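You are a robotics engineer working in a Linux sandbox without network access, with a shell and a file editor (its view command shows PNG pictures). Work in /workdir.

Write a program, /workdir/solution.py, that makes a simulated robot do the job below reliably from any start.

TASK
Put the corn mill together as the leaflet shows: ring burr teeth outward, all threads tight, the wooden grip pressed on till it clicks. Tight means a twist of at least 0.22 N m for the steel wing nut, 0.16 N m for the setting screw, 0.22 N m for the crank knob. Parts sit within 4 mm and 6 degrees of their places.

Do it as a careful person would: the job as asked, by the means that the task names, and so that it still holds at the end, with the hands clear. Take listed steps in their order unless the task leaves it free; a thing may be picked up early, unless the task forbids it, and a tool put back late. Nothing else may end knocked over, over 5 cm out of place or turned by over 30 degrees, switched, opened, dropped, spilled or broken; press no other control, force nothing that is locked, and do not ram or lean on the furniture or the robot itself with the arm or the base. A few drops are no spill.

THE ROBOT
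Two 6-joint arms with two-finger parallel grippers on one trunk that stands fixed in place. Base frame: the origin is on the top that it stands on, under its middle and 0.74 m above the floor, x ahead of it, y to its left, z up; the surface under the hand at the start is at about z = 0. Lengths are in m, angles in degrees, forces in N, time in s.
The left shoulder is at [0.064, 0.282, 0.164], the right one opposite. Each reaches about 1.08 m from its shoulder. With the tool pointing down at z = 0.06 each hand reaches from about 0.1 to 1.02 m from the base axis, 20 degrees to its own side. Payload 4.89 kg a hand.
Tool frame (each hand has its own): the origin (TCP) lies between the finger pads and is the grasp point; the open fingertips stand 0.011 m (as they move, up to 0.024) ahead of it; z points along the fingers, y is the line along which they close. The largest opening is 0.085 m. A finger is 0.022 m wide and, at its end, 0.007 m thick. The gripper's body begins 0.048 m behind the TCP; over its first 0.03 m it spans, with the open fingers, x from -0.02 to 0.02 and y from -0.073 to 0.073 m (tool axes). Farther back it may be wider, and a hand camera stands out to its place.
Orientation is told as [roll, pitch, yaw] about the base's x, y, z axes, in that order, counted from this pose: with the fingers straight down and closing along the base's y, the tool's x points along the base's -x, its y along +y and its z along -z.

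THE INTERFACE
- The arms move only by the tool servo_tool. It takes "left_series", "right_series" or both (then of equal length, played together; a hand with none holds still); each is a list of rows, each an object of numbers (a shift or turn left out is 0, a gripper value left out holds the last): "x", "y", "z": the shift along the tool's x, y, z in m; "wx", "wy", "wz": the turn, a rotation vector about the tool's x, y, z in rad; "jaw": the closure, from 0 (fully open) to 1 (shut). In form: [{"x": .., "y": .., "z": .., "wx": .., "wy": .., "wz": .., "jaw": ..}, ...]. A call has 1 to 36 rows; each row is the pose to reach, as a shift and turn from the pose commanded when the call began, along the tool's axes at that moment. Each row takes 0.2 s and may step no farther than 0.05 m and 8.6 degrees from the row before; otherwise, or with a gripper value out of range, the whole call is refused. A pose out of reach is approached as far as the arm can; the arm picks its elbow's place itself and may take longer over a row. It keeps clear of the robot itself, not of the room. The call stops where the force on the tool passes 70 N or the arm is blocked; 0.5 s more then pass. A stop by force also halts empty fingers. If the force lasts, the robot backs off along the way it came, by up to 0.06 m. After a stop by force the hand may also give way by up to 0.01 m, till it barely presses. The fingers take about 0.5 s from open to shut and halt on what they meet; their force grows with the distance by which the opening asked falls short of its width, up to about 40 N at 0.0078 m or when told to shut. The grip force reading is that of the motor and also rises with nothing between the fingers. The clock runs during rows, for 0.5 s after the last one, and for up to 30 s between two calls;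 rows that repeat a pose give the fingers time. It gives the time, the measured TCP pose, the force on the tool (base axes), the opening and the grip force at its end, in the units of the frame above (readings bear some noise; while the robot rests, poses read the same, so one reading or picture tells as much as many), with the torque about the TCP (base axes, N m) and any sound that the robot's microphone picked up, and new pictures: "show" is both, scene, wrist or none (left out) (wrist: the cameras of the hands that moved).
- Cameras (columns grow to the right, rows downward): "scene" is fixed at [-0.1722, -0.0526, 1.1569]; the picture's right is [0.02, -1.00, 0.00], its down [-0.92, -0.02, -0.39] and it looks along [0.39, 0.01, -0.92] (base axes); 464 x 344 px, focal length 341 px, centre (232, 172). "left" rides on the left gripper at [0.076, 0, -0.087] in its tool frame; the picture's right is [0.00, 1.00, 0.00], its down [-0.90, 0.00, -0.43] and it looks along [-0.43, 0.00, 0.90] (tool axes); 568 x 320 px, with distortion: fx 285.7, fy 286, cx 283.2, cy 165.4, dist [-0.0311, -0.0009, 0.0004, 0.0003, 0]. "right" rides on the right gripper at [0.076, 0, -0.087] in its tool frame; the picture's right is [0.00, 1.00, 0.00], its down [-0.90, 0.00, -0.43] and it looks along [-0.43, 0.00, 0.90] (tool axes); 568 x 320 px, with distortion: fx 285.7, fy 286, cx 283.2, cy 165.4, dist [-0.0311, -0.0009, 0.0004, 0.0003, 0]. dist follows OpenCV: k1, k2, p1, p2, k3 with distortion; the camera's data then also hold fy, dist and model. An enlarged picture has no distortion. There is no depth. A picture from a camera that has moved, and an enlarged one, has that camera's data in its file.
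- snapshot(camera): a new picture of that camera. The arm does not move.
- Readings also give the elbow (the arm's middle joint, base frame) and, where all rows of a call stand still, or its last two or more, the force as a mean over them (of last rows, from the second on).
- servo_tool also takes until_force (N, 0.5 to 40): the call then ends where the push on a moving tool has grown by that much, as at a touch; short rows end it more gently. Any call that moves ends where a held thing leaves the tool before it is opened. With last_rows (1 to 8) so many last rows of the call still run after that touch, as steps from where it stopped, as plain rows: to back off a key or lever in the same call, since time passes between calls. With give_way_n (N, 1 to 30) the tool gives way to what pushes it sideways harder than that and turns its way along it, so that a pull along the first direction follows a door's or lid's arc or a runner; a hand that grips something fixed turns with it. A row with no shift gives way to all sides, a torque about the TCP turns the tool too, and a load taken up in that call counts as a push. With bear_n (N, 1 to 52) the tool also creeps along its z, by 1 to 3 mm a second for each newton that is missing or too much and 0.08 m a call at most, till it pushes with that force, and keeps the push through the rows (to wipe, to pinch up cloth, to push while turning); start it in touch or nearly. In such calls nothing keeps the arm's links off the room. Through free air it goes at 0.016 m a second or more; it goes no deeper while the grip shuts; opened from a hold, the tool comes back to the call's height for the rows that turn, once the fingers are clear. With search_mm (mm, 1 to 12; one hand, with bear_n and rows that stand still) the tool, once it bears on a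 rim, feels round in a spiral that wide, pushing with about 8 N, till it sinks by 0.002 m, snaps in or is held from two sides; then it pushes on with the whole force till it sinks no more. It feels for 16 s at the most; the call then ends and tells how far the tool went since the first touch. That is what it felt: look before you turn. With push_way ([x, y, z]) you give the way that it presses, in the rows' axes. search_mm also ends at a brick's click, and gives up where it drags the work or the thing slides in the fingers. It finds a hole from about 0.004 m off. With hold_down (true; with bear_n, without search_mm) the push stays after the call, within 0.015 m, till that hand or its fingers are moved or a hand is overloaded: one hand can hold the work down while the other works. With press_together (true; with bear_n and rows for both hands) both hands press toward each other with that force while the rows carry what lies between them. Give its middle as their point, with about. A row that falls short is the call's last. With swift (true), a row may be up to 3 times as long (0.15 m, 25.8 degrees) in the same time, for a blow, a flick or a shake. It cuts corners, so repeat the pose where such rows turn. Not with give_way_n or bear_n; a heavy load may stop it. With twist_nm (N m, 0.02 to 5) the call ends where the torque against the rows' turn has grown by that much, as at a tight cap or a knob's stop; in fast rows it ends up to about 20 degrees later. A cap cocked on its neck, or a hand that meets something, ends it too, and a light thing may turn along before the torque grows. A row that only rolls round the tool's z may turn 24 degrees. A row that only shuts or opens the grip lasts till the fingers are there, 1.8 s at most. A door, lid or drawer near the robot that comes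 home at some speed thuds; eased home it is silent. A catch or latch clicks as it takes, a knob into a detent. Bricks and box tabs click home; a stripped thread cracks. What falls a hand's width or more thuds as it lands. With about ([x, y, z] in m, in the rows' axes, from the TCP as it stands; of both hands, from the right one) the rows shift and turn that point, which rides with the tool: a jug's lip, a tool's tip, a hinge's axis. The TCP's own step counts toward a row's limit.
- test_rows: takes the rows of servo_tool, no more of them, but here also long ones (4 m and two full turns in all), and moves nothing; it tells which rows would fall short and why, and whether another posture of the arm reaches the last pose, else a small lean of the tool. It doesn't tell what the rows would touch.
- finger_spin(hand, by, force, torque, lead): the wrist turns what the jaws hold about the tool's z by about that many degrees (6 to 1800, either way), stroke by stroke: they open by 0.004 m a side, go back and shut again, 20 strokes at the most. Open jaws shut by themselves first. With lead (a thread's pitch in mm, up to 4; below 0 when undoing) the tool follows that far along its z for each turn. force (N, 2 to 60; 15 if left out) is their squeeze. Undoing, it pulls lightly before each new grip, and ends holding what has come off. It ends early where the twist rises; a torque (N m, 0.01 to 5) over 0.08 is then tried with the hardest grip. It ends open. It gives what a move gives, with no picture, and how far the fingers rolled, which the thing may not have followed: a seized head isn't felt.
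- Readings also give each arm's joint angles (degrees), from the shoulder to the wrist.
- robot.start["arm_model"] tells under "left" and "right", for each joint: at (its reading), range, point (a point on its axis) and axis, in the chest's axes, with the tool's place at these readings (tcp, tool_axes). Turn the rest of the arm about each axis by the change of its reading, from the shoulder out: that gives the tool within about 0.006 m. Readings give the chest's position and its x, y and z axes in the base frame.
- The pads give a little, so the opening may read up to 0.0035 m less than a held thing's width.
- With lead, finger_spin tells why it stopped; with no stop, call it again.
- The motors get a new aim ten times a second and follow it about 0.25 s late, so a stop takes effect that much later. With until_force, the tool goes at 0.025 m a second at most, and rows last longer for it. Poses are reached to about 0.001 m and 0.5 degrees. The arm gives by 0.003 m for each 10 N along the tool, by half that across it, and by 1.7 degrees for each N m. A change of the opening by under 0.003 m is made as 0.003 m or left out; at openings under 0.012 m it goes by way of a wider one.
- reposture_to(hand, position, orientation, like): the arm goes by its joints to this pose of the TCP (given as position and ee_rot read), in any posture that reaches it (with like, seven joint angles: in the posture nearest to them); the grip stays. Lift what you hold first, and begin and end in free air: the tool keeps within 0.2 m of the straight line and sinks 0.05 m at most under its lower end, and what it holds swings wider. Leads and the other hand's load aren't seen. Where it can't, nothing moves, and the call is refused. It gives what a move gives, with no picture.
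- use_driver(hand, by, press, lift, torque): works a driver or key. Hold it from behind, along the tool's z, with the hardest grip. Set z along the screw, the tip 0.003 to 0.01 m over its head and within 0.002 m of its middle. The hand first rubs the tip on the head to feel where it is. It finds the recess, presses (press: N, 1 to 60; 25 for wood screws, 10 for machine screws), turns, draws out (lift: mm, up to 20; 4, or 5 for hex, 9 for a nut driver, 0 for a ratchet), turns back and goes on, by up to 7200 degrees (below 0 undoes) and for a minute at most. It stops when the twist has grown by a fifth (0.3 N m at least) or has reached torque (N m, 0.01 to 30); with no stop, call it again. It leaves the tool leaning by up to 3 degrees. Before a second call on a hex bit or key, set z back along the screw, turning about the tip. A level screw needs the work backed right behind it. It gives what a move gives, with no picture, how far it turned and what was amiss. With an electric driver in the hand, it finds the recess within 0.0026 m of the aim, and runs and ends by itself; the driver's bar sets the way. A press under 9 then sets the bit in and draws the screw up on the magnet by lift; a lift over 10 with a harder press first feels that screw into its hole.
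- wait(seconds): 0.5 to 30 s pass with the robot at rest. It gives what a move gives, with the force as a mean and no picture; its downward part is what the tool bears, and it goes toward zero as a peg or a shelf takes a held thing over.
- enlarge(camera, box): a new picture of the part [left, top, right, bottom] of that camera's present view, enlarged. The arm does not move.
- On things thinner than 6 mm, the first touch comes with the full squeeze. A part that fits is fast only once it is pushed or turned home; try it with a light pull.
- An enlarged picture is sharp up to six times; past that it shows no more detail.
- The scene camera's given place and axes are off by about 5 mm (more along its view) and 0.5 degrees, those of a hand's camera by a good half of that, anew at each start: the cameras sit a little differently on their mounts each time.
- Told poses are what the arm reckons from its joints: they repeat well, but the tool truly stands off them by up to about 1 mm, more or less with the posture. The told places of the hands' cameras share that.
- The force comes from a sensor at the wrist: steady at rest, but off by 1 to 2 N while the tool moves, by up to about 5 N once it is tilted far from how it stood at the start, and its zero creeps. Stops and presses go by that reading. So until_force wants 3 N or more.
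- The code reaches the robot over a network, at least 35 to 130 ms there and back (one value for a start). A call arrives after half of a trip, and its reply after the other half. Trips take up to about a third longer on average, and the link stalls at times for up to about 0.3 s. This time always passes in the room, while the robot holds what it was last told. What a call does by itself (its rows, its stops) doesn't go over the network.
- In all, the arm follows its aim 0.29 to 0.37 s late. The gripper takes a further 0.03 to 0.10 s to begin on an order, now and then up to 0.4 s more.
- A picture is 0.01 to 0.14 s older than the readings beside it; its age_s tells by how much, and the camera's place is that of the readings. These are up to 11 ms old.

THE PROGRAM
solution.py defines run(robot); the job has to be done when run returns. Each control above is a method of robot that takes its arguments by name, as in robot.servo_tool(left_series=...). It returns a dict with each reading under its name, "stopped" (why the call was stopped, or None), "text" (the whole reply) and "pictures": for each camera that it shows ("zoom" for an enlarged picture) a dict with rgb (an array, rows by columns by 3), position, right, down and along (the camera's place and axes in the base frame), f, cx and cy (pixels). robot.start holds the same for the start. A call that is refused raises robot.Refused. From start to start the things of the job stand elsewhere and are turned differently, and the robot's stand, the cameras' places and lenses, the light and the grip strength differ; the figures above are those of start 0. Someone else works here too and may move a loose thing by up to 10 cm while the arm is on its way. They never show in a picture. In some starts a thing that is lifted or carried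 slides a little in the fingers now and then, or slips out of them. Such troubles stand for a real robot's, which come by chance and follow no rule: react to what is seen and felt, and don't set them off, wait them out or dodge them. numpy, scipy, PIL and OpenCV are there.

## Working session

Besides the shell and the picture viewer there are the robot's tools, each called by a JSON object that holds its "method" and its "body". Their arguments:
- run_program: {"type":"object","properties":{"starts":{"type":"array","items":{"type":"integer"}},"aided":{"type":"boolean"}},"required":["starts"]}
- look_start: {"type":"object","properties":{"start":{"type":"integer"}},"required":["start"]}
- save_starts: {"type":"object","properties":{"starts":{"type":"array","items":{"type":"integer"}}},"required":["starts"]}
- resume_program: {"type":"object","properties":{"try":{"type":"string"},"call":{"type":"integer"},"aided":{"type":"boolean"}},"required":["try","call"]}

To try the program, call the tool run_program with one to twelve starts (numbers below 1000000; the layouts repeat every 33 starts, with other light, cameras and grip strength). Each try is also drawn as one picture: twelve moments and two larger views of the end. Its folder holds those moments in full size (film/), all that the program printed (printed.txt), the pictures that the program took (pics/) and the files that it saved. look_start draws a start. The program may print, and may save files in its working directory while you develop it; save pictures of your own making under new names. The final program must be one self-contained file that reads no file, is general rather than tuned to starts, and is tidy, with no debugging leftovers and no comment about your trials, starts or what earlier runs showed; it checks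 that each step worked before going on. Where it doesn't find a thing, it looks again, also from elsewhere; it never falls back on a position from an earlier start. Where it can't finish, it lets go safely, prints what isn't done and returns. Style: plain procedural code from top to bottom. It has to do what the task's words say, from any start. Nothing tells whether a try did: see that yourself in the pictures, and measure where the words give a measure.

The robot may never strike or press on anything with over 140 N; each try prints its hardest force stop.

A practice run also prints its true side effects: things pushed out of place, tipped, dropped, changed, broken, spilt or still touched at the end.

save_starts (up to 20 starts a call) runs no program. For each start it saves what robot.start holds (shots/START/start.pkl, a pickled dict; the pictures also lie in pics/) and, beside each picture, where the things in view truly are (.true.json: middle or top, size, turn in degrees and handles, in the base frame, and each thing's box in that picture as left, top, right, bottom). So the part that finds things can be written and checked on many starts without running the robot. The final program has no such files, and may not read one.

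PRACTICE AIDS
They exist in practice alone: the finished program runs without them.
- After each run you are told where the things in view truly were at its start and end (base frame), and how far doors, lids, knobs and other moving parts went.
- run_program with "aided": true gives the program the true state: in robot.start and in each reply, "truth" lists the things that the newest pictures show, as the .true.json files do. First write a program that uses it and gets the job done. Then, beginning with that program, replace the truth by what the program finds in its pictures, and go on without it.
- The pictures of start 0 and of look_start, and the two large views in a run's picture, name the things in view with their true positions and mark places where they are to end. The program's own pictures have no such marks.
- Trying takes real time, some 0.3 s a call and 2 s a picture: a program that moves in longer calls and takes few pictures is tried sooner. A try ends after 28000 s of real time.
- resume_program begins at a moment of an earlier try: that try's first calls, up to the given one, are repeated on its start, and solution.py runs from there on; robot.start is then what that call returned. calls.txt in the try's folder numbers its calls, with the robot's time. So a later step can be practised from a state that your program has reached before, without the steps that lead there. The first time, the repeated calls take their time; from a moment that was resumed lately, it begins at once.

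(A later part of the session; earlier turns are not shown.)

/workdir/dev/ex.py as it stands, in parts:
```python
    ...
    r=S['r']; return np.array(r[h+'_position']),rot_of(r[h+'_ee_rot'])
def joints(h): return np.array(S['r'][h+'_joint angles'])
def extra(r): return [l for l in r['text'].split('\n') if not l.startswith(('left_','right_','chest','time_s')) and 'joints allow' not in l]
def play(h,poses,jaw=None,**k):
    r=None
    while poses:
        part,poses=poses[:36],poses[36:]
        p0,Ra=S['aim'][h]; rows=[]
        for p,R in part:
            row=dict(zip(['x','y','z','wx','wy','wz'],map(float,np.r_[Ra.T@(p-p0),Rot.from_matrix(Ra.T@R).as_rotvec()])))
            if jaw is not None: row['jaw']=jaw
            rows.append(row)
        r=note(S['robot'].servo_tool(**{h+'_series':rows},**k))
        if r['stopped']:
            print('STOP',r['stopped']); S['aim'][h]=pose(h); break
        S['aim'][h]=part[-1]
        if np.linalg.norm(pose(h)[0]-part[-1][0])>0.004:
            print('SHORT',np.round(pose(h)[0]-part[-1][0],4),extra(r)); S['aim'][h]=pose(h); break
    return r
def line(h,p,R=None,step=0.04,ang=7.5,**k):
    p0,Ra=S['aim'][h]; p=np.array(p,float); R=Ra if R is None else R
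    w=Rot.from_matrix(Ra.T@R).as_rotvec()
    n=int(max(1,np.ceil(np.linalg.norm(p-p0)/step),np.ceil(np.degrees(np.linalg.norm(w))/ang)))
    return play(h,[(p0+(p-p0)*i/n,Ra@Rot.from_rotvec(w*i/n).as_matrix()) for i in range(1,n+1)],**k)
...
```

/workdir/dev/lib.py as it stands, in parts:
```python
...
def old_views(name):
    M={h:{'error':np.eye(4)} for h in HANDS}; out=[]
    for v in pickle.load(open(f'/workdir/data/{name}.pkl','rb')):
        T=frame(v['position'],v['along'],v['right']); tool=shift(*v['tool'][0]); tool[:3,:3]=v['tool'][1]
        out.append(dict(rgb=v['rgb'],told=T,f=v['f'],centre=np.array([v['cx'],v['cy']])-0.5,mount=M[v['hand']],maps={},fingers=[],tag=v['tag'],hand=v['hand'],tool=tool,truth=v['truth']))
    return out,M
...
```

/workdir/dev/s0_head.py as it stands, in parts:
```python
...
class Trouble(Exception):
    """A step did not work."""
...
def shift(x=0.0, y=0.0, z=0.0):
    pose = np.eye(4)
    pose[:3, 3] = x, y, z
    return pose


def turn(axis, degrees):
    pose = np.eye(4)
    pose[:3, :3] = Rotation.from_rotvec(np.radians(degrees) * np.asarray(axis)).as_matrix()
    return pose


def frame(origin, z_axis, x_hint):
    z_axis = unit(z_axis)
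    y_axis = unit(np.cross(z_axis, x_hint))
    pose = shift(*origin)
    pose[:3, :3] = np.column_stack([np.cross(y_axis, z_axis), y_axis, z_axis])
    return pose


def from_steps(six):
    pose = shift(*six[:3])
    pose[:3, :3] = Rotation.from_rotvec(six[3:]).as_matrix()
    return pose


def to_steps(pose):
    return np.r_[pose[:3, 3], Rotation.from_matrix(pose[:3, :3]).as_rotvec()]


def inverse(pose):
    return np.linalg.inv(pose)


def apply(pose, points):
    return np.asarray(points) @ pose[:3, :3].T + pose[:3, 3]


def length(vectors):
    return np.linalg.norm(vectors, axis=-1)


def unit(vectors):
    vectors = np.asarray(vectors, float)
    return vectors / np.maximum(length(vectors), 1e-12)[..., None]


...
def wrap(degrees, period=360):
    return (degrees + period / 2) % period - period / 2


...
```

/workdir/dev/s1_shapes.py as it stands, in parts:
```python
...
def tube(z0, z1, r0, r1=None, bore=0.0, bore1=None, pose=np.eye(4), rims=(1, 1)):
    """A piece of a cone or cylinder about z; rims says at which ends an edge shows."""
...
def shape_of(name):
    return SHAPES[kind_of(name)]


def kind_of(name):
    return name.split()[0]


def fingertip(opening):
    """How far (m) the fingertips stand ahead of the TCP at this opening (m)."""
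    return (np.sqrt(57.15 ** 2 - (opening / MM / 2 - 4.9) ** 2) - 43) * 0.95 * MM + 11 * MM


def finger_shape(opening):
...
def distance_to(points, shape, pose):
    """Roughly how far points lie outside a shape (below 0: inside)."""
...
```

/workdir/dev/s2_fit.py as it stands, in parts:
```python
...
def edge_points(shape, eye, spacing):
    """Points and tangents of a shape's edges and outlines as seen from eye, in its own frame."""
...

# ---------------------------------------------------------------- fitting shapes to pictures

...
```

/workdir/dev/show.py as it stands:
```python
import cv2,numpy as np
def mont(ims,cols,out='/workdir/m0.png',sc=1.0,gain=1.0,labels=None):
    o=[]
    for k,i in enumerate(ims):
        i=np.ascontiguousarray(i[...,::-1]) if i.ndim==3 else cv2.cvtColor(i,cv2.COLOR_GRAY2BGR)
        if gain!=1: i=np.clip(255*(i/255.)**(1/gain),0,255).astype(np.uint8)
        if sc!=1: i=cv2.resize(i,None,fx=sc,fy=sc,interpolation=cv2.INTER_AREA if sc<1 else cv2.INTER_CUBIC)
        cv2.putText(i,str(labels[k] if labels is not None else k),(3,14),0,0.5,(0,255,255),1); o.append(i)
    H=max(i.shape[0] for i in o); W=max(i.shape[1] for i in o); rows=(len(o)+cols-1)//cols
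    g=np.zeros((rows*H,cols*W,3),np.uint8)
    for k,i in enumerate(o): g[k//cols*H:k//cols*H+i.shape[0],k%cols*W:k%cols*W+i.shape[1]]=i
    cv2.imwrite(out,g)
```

View /workdir/m0.png

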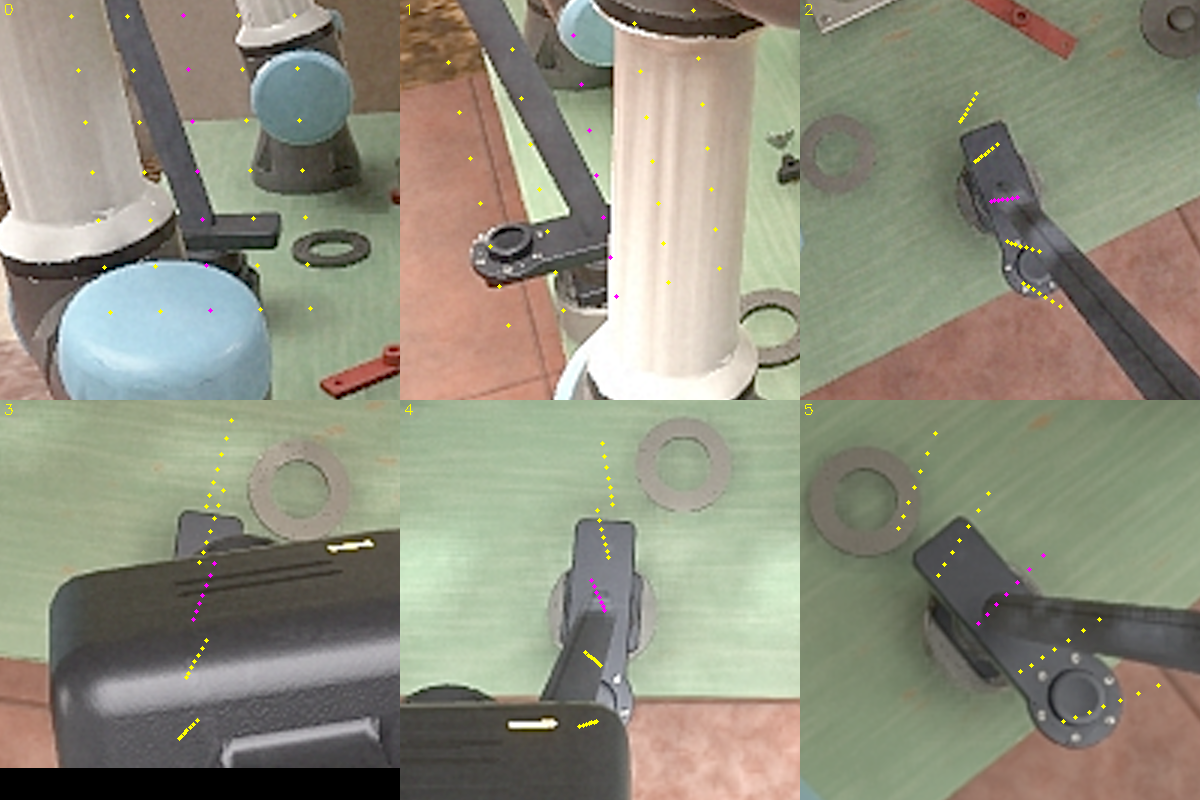

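```bash
cd /workdir/dev; cat > s3_arm.py <<'E'
# ---------------------------------------------------------------- the arms and the room they need

# robot, its newest readings, the cameras' mount errors, the poses of the things (things),
# what each hand holds with its pose in the tool's frame (held) and the parts on the mill (fitted)
state = {}

UPPER_ARM, FOREARM, WRIST_SIDE, WRIST_LINK, HAND_LENGTH = 0.425, 0.3922, 0.134, 0.0997, 0.242
JOINTS_LOW = np.array([-120, -80, 0, 15, -60, -150, -170])
JOINTS_HIGH = np.array([140, 90, 0, 155, 230, 150, 170])
WIDE_OPEN = 85 * MM
MAST = np.array([(0, 0, 0.05, 0.055), (0.045, 0, 0.085, 0.035), (-0.08, 0, 0.085, 0.04),
                 *[(-0.3 * up, -0.06 * up, 0.1 + up, 0.035) for up in np.arange(0.04, 0.7, 0.05)]])


def side_of(hand):
    return 1 if hand == "right" else -1


def other(hand):
    return "left" if hand == "right" else "right"


def arm_base(hand):
    return np.array([0.06, -0.42 * side_of(hand), 0.164])


def reading(hand, name):
    return np.array(state["readings"][f"{hand}_{name}"], float)


def joints(hand):
    return reading(hand, "joint angles")


def opening_of(hand):
    return float(reading(hand, "grip_width"))


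def tool_pose(hand):
    pose = shift(*reading(hand, "position"))
    pose[:3, :3] = Rotation.from_euler("xyz", reading(hand, "ee_rot"), degrees=True).as_matrix()
    return pose @ turn(Y, 180)


def arm_frames(hand, angles):
    """For rows of joint angles: the tool's poses, and balls (x, y, z, radius) that cover the arm."""
    pan, lift, _, elbow, pitch, bend, roll = np.radians(np.atleast_2d(angles)).T[..., None]
    side = side_of(hand)
    ahead, aside = np.cos(pan) * X + side * np.sin(pan) * Y, side * np.cos(pan) * Y - np.sin(pan) * X
    slopes = (lift, lift + elbow, lift + elbow - pitch + np.pi / 2, lift + elbow - pitch + np.pi)
    upper, fore, link, down = [ahead * np.sin(slope) + Z * np.cos(slope) for slope in slopes]
    base = arm_base(hand) + 0 * ahead
    middle = base + UPPER_ARM * upper
    wrist = middle + FOREARM * fore
    centre = wrist + WRIST_SIDE * aside + WRIST_LINK * link
    along = np.cos(bend) * aside + np.sin(bend) * down
    across = -np.cos(roll) * link - side * np.sin(roll) * np.cross(along, link)
    tool = np.tile(np.eye(4), (len(pan), 1, 1))
    tool[:, :3] = np.stack([across, np.cross(along, across), along, centre + HAND_LENGTH * along], -1)
    balls = [(base - 0.12 * Z, 0.078), (base, 0.066), (base + 0.08 * aside, 0.062),
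             (base + 0.155 * aside, 0.062),
             *[(base + 0.138 * aside + far * upper, 0.052) for far in np.arange(0.08, 0.4, 0.068)],
             *[(middle + far * aside, 0.062) for far in (0.15, 0.075, 0)],
             *[(middle + far * fore, 0.044) for far in np.arange(0.08, 0.36, 0.062)],
             *[(wrist + far * aside, 0.046) for far in (-0.015, 0.06)],
             *[(centre - far * link, 0.046) for far in (0.12, 0.065)],
             *[(centre + far * along, 0.044) for far in (-0.02, 0.03, 0.08)]]
    return tool, np.stack([np.column_stack([at, np.full(len(at), size)]) for at, size in balls], 1)


def hand_balls(opening):
    """Balls that cover the gripper and its camera, in the tool's frame."""
    inner, tip = opening / MM / 2, fingertip(opening) / MM
    balls = [(0, 0, -125, 41), (0, 0, -104, 38), (79, 0, -99, 29), (50, 0, -128, 20)]
    for y in (-1, 1):
        balls += [(0, y * 18, -70, 22), (0, y * (inner + 13), tip - 54, 20), (0, y * 42, -76, 20)]
        balls += [(x * (11 - size), y * (inner + size), tip - back, size) for x in (-1, 0, 1)
                  for back, size in ((3.6, 3.6), (10, 4), (18, 6), (29, 10))]
    return np.array(balls) * MM


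def postures(hand, pose):
    """The joint angles, within their ranges, that put the tool at pose."""
    side, along = side_of(hand), pose[:3, 2]
    centre = pose[:3, 3] - HAND_LENGTH * along - arm_base(hand)
    if length(centre[:2]) < WRIST_SIDE + 0.02:
        return []
    pan = np.arctan2(side * centre[1], centre[0]) - np.arcsin(WRIST_SIDE / length(centre[:2]))
    ahead, aside = np.cos(pan) * X + side * np.sin(pan) * Y, side * np.cos(pan) * Y - np.sin(pan) * X
    found = []
    for flip in (1, -1):
        slope = np.arctan2(flip * along @ ahead, flip * along[2]) - np.pi / 2
        link = ahead * np.sin(slope) + Z * np.cos(slope)
        wrist = centre - WRIST_LINK * link
        out, up = wrist @ ahead, wrist[2]
        cosine = (out ** 2 + up ** 2 - UPPER_ARM ** 2 - FOREARM ** 2) / (2 * UPPER_ARM * FOREARM)
        elbow = np.arccos(np.clip(cosine, -1, 1))
        lift = np.arctan2(out, up) - np.arctan2(FOREARM * np.sin(elbow), UPPER_ARM + FOREARM * cosine)
        roll = side * np.arctan2(pose[:3, 0] @ np.cross(link, along), -pose[:3, 0] @ link)
        angles = np.degrees([pan, lift, 0, elbow, lift + elbow - slope + np.pi / 2,
                             flip * np.arccos(np.clip(along @ aside, -1, 1)), roll])
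        angles[4] = wrap(angles[4] - 90) + 90
        if (angles >= JOINTS_LOW).all() and (angles <= JOINTS_HIGH).all():
            found.append(angles)
    return found


def ball_gaps(these, those):
    apart = length(these[..., :, None, :3] - those[..., None, :, :3])
    return (apart - these[..., :, None, 3] - those[..., None, :, 3]).min((-1, -2))


def outline_of(name, spacing=8 * MM):
    return edge_points(shape_of(name), X, spacing)[0]


SIZES = {kind: length(outline_of(kind)).max() for kind in SHAPES}


def room_around(balls, ignore=()):
    """For rows of balls, the least distance to the things that are not to be ignored."""
    room = np.full(balls.shape[:-1], 0.06)
    for name, pose in state["things"].items():
        near = length(balls[..., :3] - pose[:3, 3]) - balls[..., 3] < SIZES[kind_of(name)] + 0.06
        if name not in ignore and near.any():
            shape = shape_of(name) + [tube(0, 100, 20.5)] * (name == "auger")
            room[near] = np.minimum(room[near], distance_to(balls[near][:, :3], shape, pose)
                                    - balls[near][:, 3])
    return room.min(-1)


def placed_balls(tools, balls):
    centres = np.einsum("nij,kj->nki", tools[:, :3, :3], balls[:, :3]) + tools[:, None, :3, 3]
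    return np.dstack([centres, np.tile(balls[:, 3], (len(tools), 1))])


def load_balls(load):
    if load is None:
        return np.zeros((0, 4))
    points = apply(load[1], outline_of(load[0]))
    return np.column_stack([points, np.zeros(len(points))])


def clearance(hand, angles, opening, load=None, ignore=()):
    """For rows of joint angles, the room left round the arm, its hand and its load."""
    tools, arm = arm_frames(hand, angles)
    end = placed_balls(tools, np.vstack([hand_balls(opening), load_balls(load)]))
    moving = np.concatenate([arm[:, 2:], end], 1)
    wrist_on = moving[:, 16:]
    body = [ball_gaps(wrist_on, arm[:, :12]), ball_gaps(end, arm[:, 12:17]), ball_gaps(moving, MAST)]
    if other(hand) not in ignore:
        far_tool, far_arm = arm_frames(other(hand), joints(other(hand)))
        far_end = placed_balls(far_tool, np.vstack([hand_balls(opening_of(other(hand))),
                                                    load_balls(state["held"][other(hand)])[::4]]))
        body.append(ball_gaps(moving, np.vstack([far_arm[0], far_end[0]])))
    return np.min([np.min(body, 0) - 0.015, (moving[..., 2] - moving[..., 3]).min(1),
                   room_around(moving, ignore)], 0)


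def between(start, goal, step=3.0):
    return np.linspace(start, goal, int(np.abs(goal - start).max() / step) + 2)


def route(hand, goal):
    """Joint angles that lead clear of everything from where the arm is to goal."""
    start, opening, load = joints(hand), opening_of(hand), state["held"][hand]
    least = clearance(hand, [start, goal], opening, load).min()
    margin = min(0.025, least - 0.2 * abs(least) - MM)

    def is_clear(a, b):
        steps = between(a, b)
        wrists = arm_frames(hand, steps)[0] @ [0, 0, -HAND_LENGTH, 1]
        pans = np.radians(steps[:, 0])
        out = ((wrists[:, :2] - arm_base(hand)[:2])
               * np.column_stack([np.cos(pans), side_of(hand) * np.sin(pans)])).sum(1)
        return (out.min() > 0.06 and clearance(hand, steps[::5], opening, load).min() > margin
                and clearance(hand, steps, opening, load).min() > margin)

    if is_clear(start, goal):
        return [start, goal]
    dice = np.random.default_rng(0)
    trees = ([[start]], [[goal]])
    for attempt in range(500):
        spread = min(1.0, 0.15 + attempt / 80)
        via = start + (goal - start) * dice.uniform(size=7 if attempt % 2 else 1)
        via = via + spread * dice.normal([0, -15, 0, -25, 0, 0, 0], [30, 20, 0, 25, 30, 25, 25])
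        via = via.clip(JOINTS_LOW, JOINTS_HIGH)
        if clearance(hand, via, opening, load)[0] < margin:
            continue
        reached = []
        for tree in trees:
            nearest = sorted(tree[1:], key=lambda path: length(path[-1] - via))[:2]
            path = next((path for path in [tree[0], *nearest] if is_clear(path[-1], via)), None)
            if path:
                tree.append(path + [via])
                reached.append(path)
        if len(reached) == 2:
            return reached[0] + [via] + reached[1][::-1]
    raise Trouble(f"the {hand} arm finds no clear way")


# ---------------------------------------------------------------- moving

def call(control, **arguments):
    reply = getattr(state["robot"], control)(**arguments)
    state["readings"].update(reply)
    return reply


def row(step, opening=None):
    """A servo row for a step in the tool's frame; opening is in m."""
    result = dict(zip(("x", "y", "z", "wx", "wy", "wz"), map(float, to_steps(step))))
    if opening is not None:
        result["jaw"] = float(np.clip(1 - opening / WIDE_OPEN, 0, 1))
    return result


def servo(hand, rows, **options):
    return call("servo_tool", **{hand + "_series": rows}, **options)


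def set_jaws(hand, opening):
    servo(hand, [row(np.eye(4), opening)] * 2)


def follow(hand, poses, **options):
    """Plays poses as rows, in as few calls as can be, till one is stopped."""
    start, rows = tool_pose(hand), []
    for index, pose in enumerate(poses):
        rows.append(row(inverse(start) @ pose))
        if index == len(poses) - 1 or len(rows) == 35 or gap(start, pose)[1] > 165:
            reply = servo(hand, rows + rows[-1:], **options)
            if reply["stopped"] or gap(tool_pose(hand), pose)[0] > 0.01:
                break
            start, rows = pose, []
    return reply


def glide(hand, goal, speed=0.12, **options):
    """Moves the tool along a straight line."""
    start = tool_pose(hand)
    far, angle = gap(start, goal)
    count = int(max(far / (0.2 * speed), angle / 5)) + 1
    shares = (1 - np.cos(np.linspace(0, np.pi, count + 1)[1:])) / 2
    steps = to_steps(inverse(start) @ goal)
    return follow(hand, [start @ from_steps(steps * share) for share in shares], **options)


def settle(hand, goal):
    """Moves the tool to goal through free air and takes up what is left of the error."""
    for _ in range(4):
        far, angle = gap(tool_pose(hand), goal)
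        if far < 0.3 * MM and angle < 0.4:
            return
        if glide(hand, goal, 0.08)["stopped"]:
            return


def travel(hand, goal):
    """Moves the arm to the joint angles goal along a clear route."""
    pace = 0.7 if state["held"][hand] else 1.0
    for _ in range(4):
        if np.abs(joints(hand) - goal).max() < 0.3:
            return
        corners = route(hand, goal)
        angles = np.vstack([between(a, b, 0.5) for a, b in zip(corners, corners[1:])])
        tools = arm_frames(hand, angles)[0]
        turns = Rotation.from_matrix(tools[1:, :3, :3] @ tools[:-1, :3, :3].transpose(0, 2, 1))
        effort = np.max([length(np.diff(tools[:, :3, 3], axis=0)) / (0.042 * pace),
                         np.degrees(turns.magnitude()) / 7.5,
                         np.abs(np.diff(angles, axis=0)).max(1) / 10], 0)
        progress = np.r_[0, np.cumsum(effort)]
        weights = np.r_[0.3, 0.7, np.ones(max(0, int(progress[-1]) - 1)), 0.7, 0.3]
        marks = np.cumsum(weights) / weights.sum() * progress[-1]
        steps = np.column_stack([np.interp(marks, progress, column) for column in angles.T])
        reply = follow(hand, list(arm_frames(hand, steps)[0]))
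        if reply["stopped"]:
            raise Trouble(reply["stopped"])
        far, angle = gap(tool_pose(hand), tools[-1])
        if far < 0.005 and angle < 3 and np.abs(joints(hand) - goal).max() < 25:
            return
    raise Trouble(f"the {hand} arm falls short of its goal")


def effort_to(hand, angles):
    return length((angles - joints(hand)) * [1, 1, 0, 1, 0.6, 0.6, 0.4])


def go_to(hand, pose, margin=0.004):
    """Moves the tool to pose in the nearest posture that has room there."""
    options = [angles for angles in postures(hand, pose)
               if clearance(hand, angles, opening_of(hand), state["held"][hand])[0] > margin]
    if not options:
        raise Trouble(f"the {hand} arm has no room where it has to go")
    travel(hand, min(options, key=lambda angles: effort_to(hand, angles)))


def park(hand):
    travel(hand, np.array([-45.0, -20, 0, 85, 65, 90, 0]))


# ---------------------------------------------------------------- looking

CAMERA = frame([0.076, 0, -0.087], [-0.431, 0, 0.902], Y)
SIGHT = unit([-0.29, 0, 0.957])


def picture(hand, target, radius):
    """An enlarged picture of what lies within radius of the point target."""
    local = apply(inverse(tool_pose(hand) @ CAMERA), target)
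    lens = state["robot"].start["pictures"][hand]
    size = np.array(lens["rgb"].shape[1::-1])
    half = size * np.clip(lens["f"] * radius / local[2] / size[1], 1 / 12, 1 / 2)
    middle = np.clip(lens["f"] * local[:2] / local[2] + [lens["cx"], lens["cy"]], half, size - half)
    corners = [int(round(value)) for value in np.r_[middle - half, middle + half]]
    shot = call("enlarge", camera=hand, box=corners)["pictures"]["zoom"]
    return {"rgb": shot["rgb"], "told": frame(shot["position"], shot["along"], shot["right"]),
            "f": shot["f"], "centre": np.array([shot["cx"], shot["cy"]]) - 0.5,
            "mount": state["mounts"][hand], "maps": {},
            "fingers": [(finger_shape(opening_of(each)), tool_pose(each)) for each in HANDS]}


def sighting_pose(eye, target, up):
    """The tool's pose that has its camera at eye, looking at target, on the side up of the hand."""
    return frame(eye, np.subtract(target, eye), up) @ inverse(frame(CAMERA[:3, 3], SIGHT, X))


def look_from(hand, eye, target, up, radius):
    go_to(hand, sighting_pose(eye, target, up), 0.015)
    return picture(hand, target, radius)


def begin(robot):
    warnings.filterwarnings("ignore")
    state.update(robot=robot, readings=dict(robot.start), things={}, fitted=[],
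                 held=dict.fromkeys(HANDS), mounts={hand: {"error": np.eye(4)} for hand in HANDS})


E
cat >> lib.py <<'E'
SHORT={'ring burr':'ring','mill auger':'auger','hub burr':'hub','mill yoke':'yoke','corn mill crank':'crank','corn hopper':'hopper','setting screw':'screw','crank knob':'knob','leaflet':'leaflet','steel wing nut':'nut','crank grip':'grip','screw block':'block'}
LOG=[]; TRUTH={}; NCALL=[0]
_picture=picture; _call=call
def call(control,**k):
    r=_call(control,**k); NCALL[0]+=1
    ex=[l for l in r['text'].split('\n') if not l.startswith(('left_','right_','chest','time_s')) and 'joints allow' not in l and 'times; it has' not in l]
    if ex: log('  call',NCALL[0],control,{a:b for a,b in k.items() if not a.endswith('series')},ex)
    return r
def log(*a):
    with open('log.txt','a') as f: print(f"[{NCALL[0]} {state['readings'].get('time_s',0):.0f}s]",*a,file=f)
def picture(hand,target,radius):
    v=_picture(hand,target,radius); v['id']=NCALL[0]
    tr=state['readings'].get('truth'); v['truth']=tr
    for t in tr or []: TRUTH[(SHORT.get(t['name'],t['name']),tuple(t['centre']))]=t
    LOG.append({**{k:x for k,x in v.items() if k not in('maps','mount','rgb')},'png':cv2.imencode('.png',v['rgb'])[1],'hand':hand,'error':v['mount']['error'].copy(),'things':dict(state['things']),'held':dict(state['held']),'tool':tool_pose(hand),'joints':{h:joints(h) for h in HANDS}})
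    return v
def dump(path='views.pkl'): pickle.dump((LOG,TRUTH),open(path,'wb'))
def load(path,fresh=False):
    L,T=pickle.load(open(path,'rb')); M={h:{'error':np.eye(4)} for h in HANDS}
    for v in L: v.update(rgb=cv2.imdecode(v['png'],1),maps={},mount=M[v['hand']] if fresh else {'error':v['error']})
    return L,T,M
def mm(T):
    s=to_steps(T); return f"({s[0]*1e3:.2f} {s[1]*1e3:.2f} {s[2]*1e3:.2f} | {np.degrees(s[3]):.2f} {np.degrees(s[4]):.2f} {np.degrees(s[5]):.2f})"
E
cd ..; cat > solution.py <<'E'
import sys; sys.path.insert(0,'/workdir/dev')
from lib import *
def run(robot):
    begin(robot)
    try:
        park('left')
        for h,eye,t in (('right',(0.40,-0.3,0.55),(0.44,-0.32,0)),('right',(0.38,-0.02,0.58),(0.43,0.0,0)),('right',(0.20,-0.17,0.55),(0.15,-0.25,0))):
            look_from(h,eye,t,-X,0.19); log(joints(h))
        h='right'
        if robot.start['right_position'][0]==0.4697:
            state['things']['mill']=frame([0.3476,0.0841,0.135],[0.015,-1,0],Z)
            T=frame([0.27,-0.2,0.08],-Z,-X); T=frame([0.47,-0.45,0.08],-Z,-X); go_to(h,T)
            for w in (0.085,0.06,0.04,0.02,0.012,0.0):
                set_jaws(h,w); G=shift(z=-0.08+fingertip(w)+0.004)@T
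                for k in range(4):
                    glide(h,G); log('settle',k,mm(inverse(G)@tool_pose(h)))
                call('wait',seconds=0.5); log('wait',mm(inverse(G)@tool_pose(h)),reading(h,'force'))
                servo(h,[row(shift(z=0.0006*i)) for i in range(1,15)],until_force=4)
                log('touch',w,opening_of(h),fingertip(opening_of(h)),tool_pose(h)[2,3],reading(h,'force'))
                servo(h,[row(shift(z=-0.01))]); log('after',tool_pose(h)[2,3],reading(h,'force'))
                glide(h,T)
            G=shift(z=-0.08+0.028)@T; glide(h,G)
            servo(h,[row(np.eye(4))]*8,bear_n=20); log('bear',tool_pose(h)[2,3],reading(h,'force'))
            call('wait',seconds=0.5); log('wait',tool_pose(h)[2,3],reading(h,'force'))
            servo(h,[row(shift(z=-0.02))]); log('after',tool_pose(h)[2,3],reading(h,'force'))
            set_jaws(h,0.085); glide(h,T)
            for q in postures(h,frame([0.07,-0.19,0.12],-Z,Y)): log(q,clearance(h,q,0.085))
            travel(h,q); log('flip',joints(h))
        park('right'); log('parked',joints('right'))
        for h,eye,t in (('left',(0.40,0.36,0.55),(0.44,0.36,0)),('left',(0.20,0.17,0.55),(0.15,0.28,0))):
            look_from(h,eye,t,-X,0.19); log(joints(h))
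    finally: dump()
E
```

```text
(no output)
```

{"method": "run_program", "body": {"starts": [0], "aided": true}}

```text
start 0: the program ran to its end; ended at 117 s after 74 calls; force stops 0; side effects: none; picture: runs/009_start0/film.png
truly, at the start (base frame, m): ring burr middle [0.256, -0.049, 0.005], turned 62.0 degrees; mill auger middle [0.503, -0.059, 0.02], turned -3.0 degrees; hub burr middle [0.09, -0.17, 0.015], turned 20.0 degrees; mill yoke middle [0.395, -0.14, 0.01], turned 33.0 degrees; corn mill crank middle [0.211, 0.255, 0.03], turned 57.0 degrees; corn hopper middle [0.529, 0.355, 0.045], turned 99.0 degrees; setting screw middle [0.376, -0.384, 0.009], turned -38.0 degrees; crank knob middle [0.445, 0.133, 0.01], turned -18.0 degrees; leaflet middle [0.689, -0.144, 0.133], turned -86.0 degrees
truly, at the end (base frame, m): ring burr middle [0.256, -0.049, 0.005], turned 62.0 degrees; mill auger middle [0.503, -0.059, 0.02], turned -3.0 degrees; hub burr middle [0.09, -0.17, 0.015], turned 20.0 degrees; mill yoke middle [0.395, -0.14, 0.01], turned 33.0 degrees; corn mill crank middle [0.211, 0.255, 0.03], turned 57.0 degrees; corn hopper middle [0.529, 0.355, 0.045], turned 99.0 degrees; steel wing nut middle [0.232, 0.05, 0.009], turned 72.0 degrees; steel wing nut middle [0.178, 0.132, 0.009], turned 166.0 degrees; setting screw middle [0.376, -0.384, 0.009], turned -38.0 degrees; crank knob middle [0.445, 0.133, 0.01], turned -18.0 degrees; crank grip middle [0.305, 0.485, 0.015], turned 172.0 degrees
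```

```bash
cd /workdir; d=$(ls -d runs/* | tail -1); ls $d; cut -c1-260 $d/log.txt; cd dev; python3 -c "
from lib import *
L,T,M=load('../$d/views.pkl'); mont([v['rgb'] for v in L],3)"
```

```text
calls.txt
film
film.png
log.txt
pics
printed.txt
solution.py
views.pkl
[3 6s] [-1.  -3.6  0.  76.1 60.1 92.4 -0.6]
[5 8s] [29.4 14.9  0.  51.2 56.5 82.3 28.4]
[7 11s] [ 24.1 -14.9   0.   85.8  47.6  88.1  25.4]
[10 18s] settle 0 (-0.90 0.00 -0.06 | -0.00 -0.20 -0.30)
[11 19s] settle 1 (0.10 -0.20 0.04 | 0.00 -0.20 0.20)
[12 20s] settle 2 (0.30 1.00 -0.06 | 0.10 -0.20 0.20)
[13 21s] settle 3 (0.20 -0.40 -0.06 | 0.10 0.30 -0.30)
[14 22s] wait (0.20 -0.30 -0.06 | 0.10 0.30 -0.30) [0.  0.3 0.9]
[15 25s]   call 15 servo_tool {'until_force': 4} ["stopped in row 11 (right hand): the force on the tool changed by as much as was asked; the commanded pose now lies on the row's line, as far along as the tool got"]
[15 25s] touch 0.085 0.0851 0.010995581156350319 0.0108 [0.  0.  1.7]
[16 26s] after 0.021 [ 0.   0.1 -0.2]
[19 30s] settle 0 (0.00 0.10 0.03 | -0.20 -0.10 0.10)
[20 31s] settle 1 (0.10 0.10 0.13 | 0.20 0.30 -0.30)
[21 32s] settle 2 (0.20 0.10 0.03 | 0.20 -0.20 0.20)
[22 33s] settle 3 (-0.70 -0.80 0.13 | -0.20 0.20 -0.20)
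[23 34s] wait (-0.60 -0.40 -0.57 | -0.20 0.20 -0.20) [-0.3  0.   0.1]
[24 37s]   call 24 servo_tool {'until_force': 4} ["stopped in row 11 (right hand): the force on the tool changed by as much as was asked; the commanded pose now lies on the row's line, as far along as the tool got"]
[24 37s] touch 0.06 0.0605 0.01880910757504704 0.0189 [ 0.  -0.3  1.1]
[25 38s] after 0.0287 [0.2 0.3 0.1]
[28 42s] settle 0 (0.20 -0.10 0.21 | -0.10 -0.00 0.20)
[29 43s] settle 1 (0.20 -0.10 0.21 | -0.10 0.00 -0.30)
[30 44s] settle 2 (-0.90 0.10 -0.79 | 0.30 0.00 0.20)
[31 46s] settle 3 (0.20 0.00 0.51 | -0.20 0.00 -0.30)
[32 47s] wait (0.20 -0.10 0.51 | -0.20 0.00 -0.20) [0.4 0.3 0.4]
[33 49s]   call 33 servo_tool {'until_force': 4} ["stopped in row 10 (right hand): the force on the tool changed by as much as was asked; the commanded pose now lies on the row's line, as far along as the tool got"]
[33 49s] touch 0.04 0.0405 0.02244747842869673 0.0224 [-0.6  0.4  1.4]
[34 50s] after 0.0325 [ 0.4 -0.2 -0.4]
[37 54s] settle 0 (0.20 0.00 -0.27 | -0.10 -0.10 -0.20)
[38 55s] settle 1 (0.10 0.00 -0.47 | -0.10 -0.10 -0.20)
[39 56s] settle 2 (-1.20 0.00 0.73 | -0.10 0.30 0.30)
[40 57s] settle 3 (1.00 0.20 -0.37 | 0.40 -0.10 -0.20)
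[41 58s] wait (0.80 0.20 -0.47 | 0.40 -0.20 -0.20) [0.4 0.5 0.3]
[42 61s]   call 42 servo_tool {'until_force': 4} ["stopped in row 12 (right hand): the force on the tool changed by as much as was asked; the commanded pose now lies on the row's line, as far along as the tool got"]
[42 61s] touch 0.02 0.0205 0.024204081714519946 0.0243 [0.8 0.2 1. ]
[43 62s] after 0.0343 [-0.3 -0.2 -0.6]
[46 66s] settle 0 (-0.20 -0.80 -0.47 | -0.10 0.40 -0.20)
[47 67s] settle 1 (-0.20 0.20 0.53 | -0.20 -0.10 -0.20)
[48 68s] settle 2 (-0.20 0.20 0.53 | 0.40 -0.10 0.30)
[49 70s] settle 3 (0.90 0.40 -0.37 | -0.20 -0.10 -0.30)
[50 71s] wait (0.90 0.40 -0.37 | -0.20 -0.10 -0.20) [ 0.6 -0.7  0.5]
[51 74s]   call 51 servo_tool {'until_force': 4} ["stopped in row 12 (right hand): the force on the tool changed by as much as was asked; the commanded pose now lies on the row's line, as far along as the tool got"]
[51 74s] touch 0.012 0.0123 0.024429511788519244 0.0242 [ 0.2 -0.1  0.5]
[52 74s] after 0.0344 [-0.1  0.1  0.2]
[55 78s] settle 0 (-0.30 -0.10 0.24 | -0.10 -0.20 -0.40)
[56 80s] settle 1 (-0.20 0.00 0.24 | 0.40 -0.20 0.20)
[57 81s] settle 2 (0.40 -0.30 0.34 | -0.10 0.30 0.10)
[58 82s] settle 3 (-0.20 -0.10 -0.46 | -0.10 -0.20 -0.40)
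[59 83s] wait (-0.20 -0.10 -0.46 | -0.10 -0.20 -0.40) [-0.1  0.1  0.3]
[60 86s]   call 60 servo_tool {'until_force': 4} ["stopped in row 12 (right hand): the force on the tool changed by as much as was asked; the commanded pose now lies on the row's line, as far along as the tool got"]
[60 86s] touch 0.0 0.0 0.024242573716269037 0.0239 [ 0.4 -0.5  0.9]
[61 87s] after 0.0339 [-0.4 -0.1  0.4]
[64 92s] bear 0.0238 [-4.3  1.6 17.4]
[65 93s] wait 0.0238 [-4.6  1.5 17.6]
[66 94s] after 0.037 [-0.4 -0.1 -0.4]
[68 97s] [ 51.915  -42.5585   0.     149.6168 107.0583  90.     141.915 ] [0.0576]
[68 97s] [ 51.915   -4.5732   0.     129.6964 -54.8768 -90.     -38.085 ] [0.0576]
[69 104s] flip [ 51.8  -5.    0.  129.8 -54.8 -90.  -38.4]
[70 112s] parked [-44.4 -19.8   0.   84.8  64.9  90.3   0.5]
[72 114s] [-9.6 -5.2  0.  77.6 59.8 92.1 -9.5]
[74 117s] [ 25.1 -13.9   0.   84.9  46.4  90.5  27.4]
```

View /workdir/m0.png

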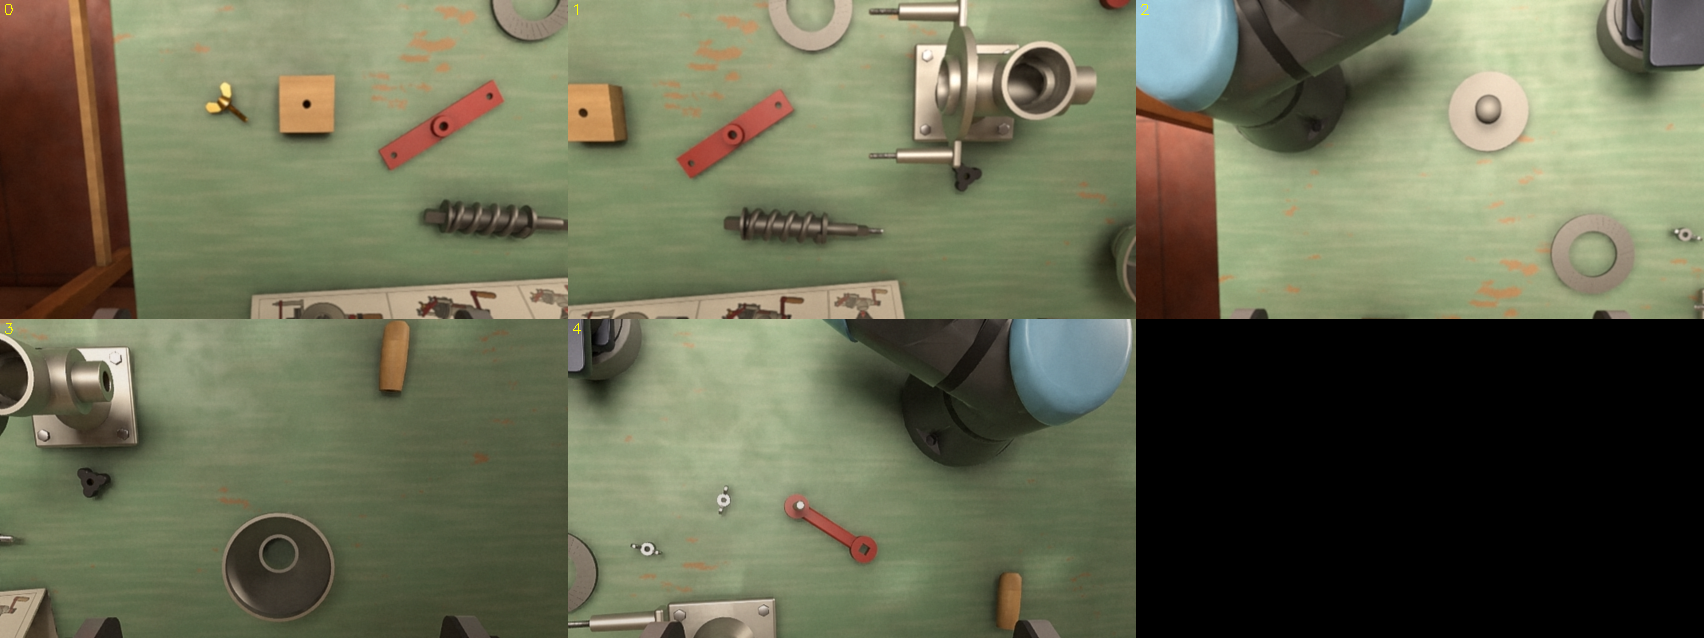

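```bash
cd /workdir; ls; ls dev dev/data runs; wc -l dev/*.py
```

```text
data
dev
m0.png
m1.png
mont.py
pics
runs
shots
solution.py
start0
summ.py
A row that falls short (self-collision/reach) gives NO 'stopped'; commanded pose = where it got. Resync aim from readings. Poses reached with ~0.4mm/0.15deg noise per move. Elbow >157 deg is limited.
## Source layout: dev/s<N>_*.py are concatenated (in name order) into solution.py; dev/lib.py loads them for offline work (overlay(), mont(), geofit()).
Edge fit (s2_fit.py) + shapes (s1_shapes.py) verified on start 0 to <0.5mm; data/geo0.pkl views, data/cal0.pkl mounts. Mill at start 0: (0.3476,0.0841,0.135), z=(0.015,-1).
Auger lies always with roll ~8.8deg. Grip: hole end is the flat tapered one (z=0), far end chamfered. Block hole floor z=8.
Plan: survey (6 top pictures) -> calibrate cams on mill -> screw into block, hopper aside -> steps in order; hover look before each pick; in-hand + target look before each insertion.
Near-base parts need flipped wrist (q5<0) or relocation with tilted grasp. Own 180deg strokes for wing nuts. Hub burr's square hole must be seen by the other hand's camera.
dev:
__pycache__
base0.py
ex.py
g_mill.py
g_parts.py
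g_rect.py
kin.py
lib.py
rect.py
s0_head.py
s1_shapes.py
s2_fit.py
s3_arm.py
show.py

runs:
002_start0
003_start0
004_start0
006_start0
007_start0
008_start0
009_start0
   41 dev/base0.py
   70 dev/ex.py
   15 dev/g_mill.py
   38 dev/g_parts.py
   12 dev/g_rect.py
   48 dev/kin.py
   77 dev/lib.py
   20 dev/rect.py
   83 dev/s0_head.py
  107 dev/s1_shapes.py
  189 dev/s2_fit.py
  338 dev/s3_arm.py
   12 dev/show.py
 1050 totalls: cannot access 'dev/data': No such file or directory
```

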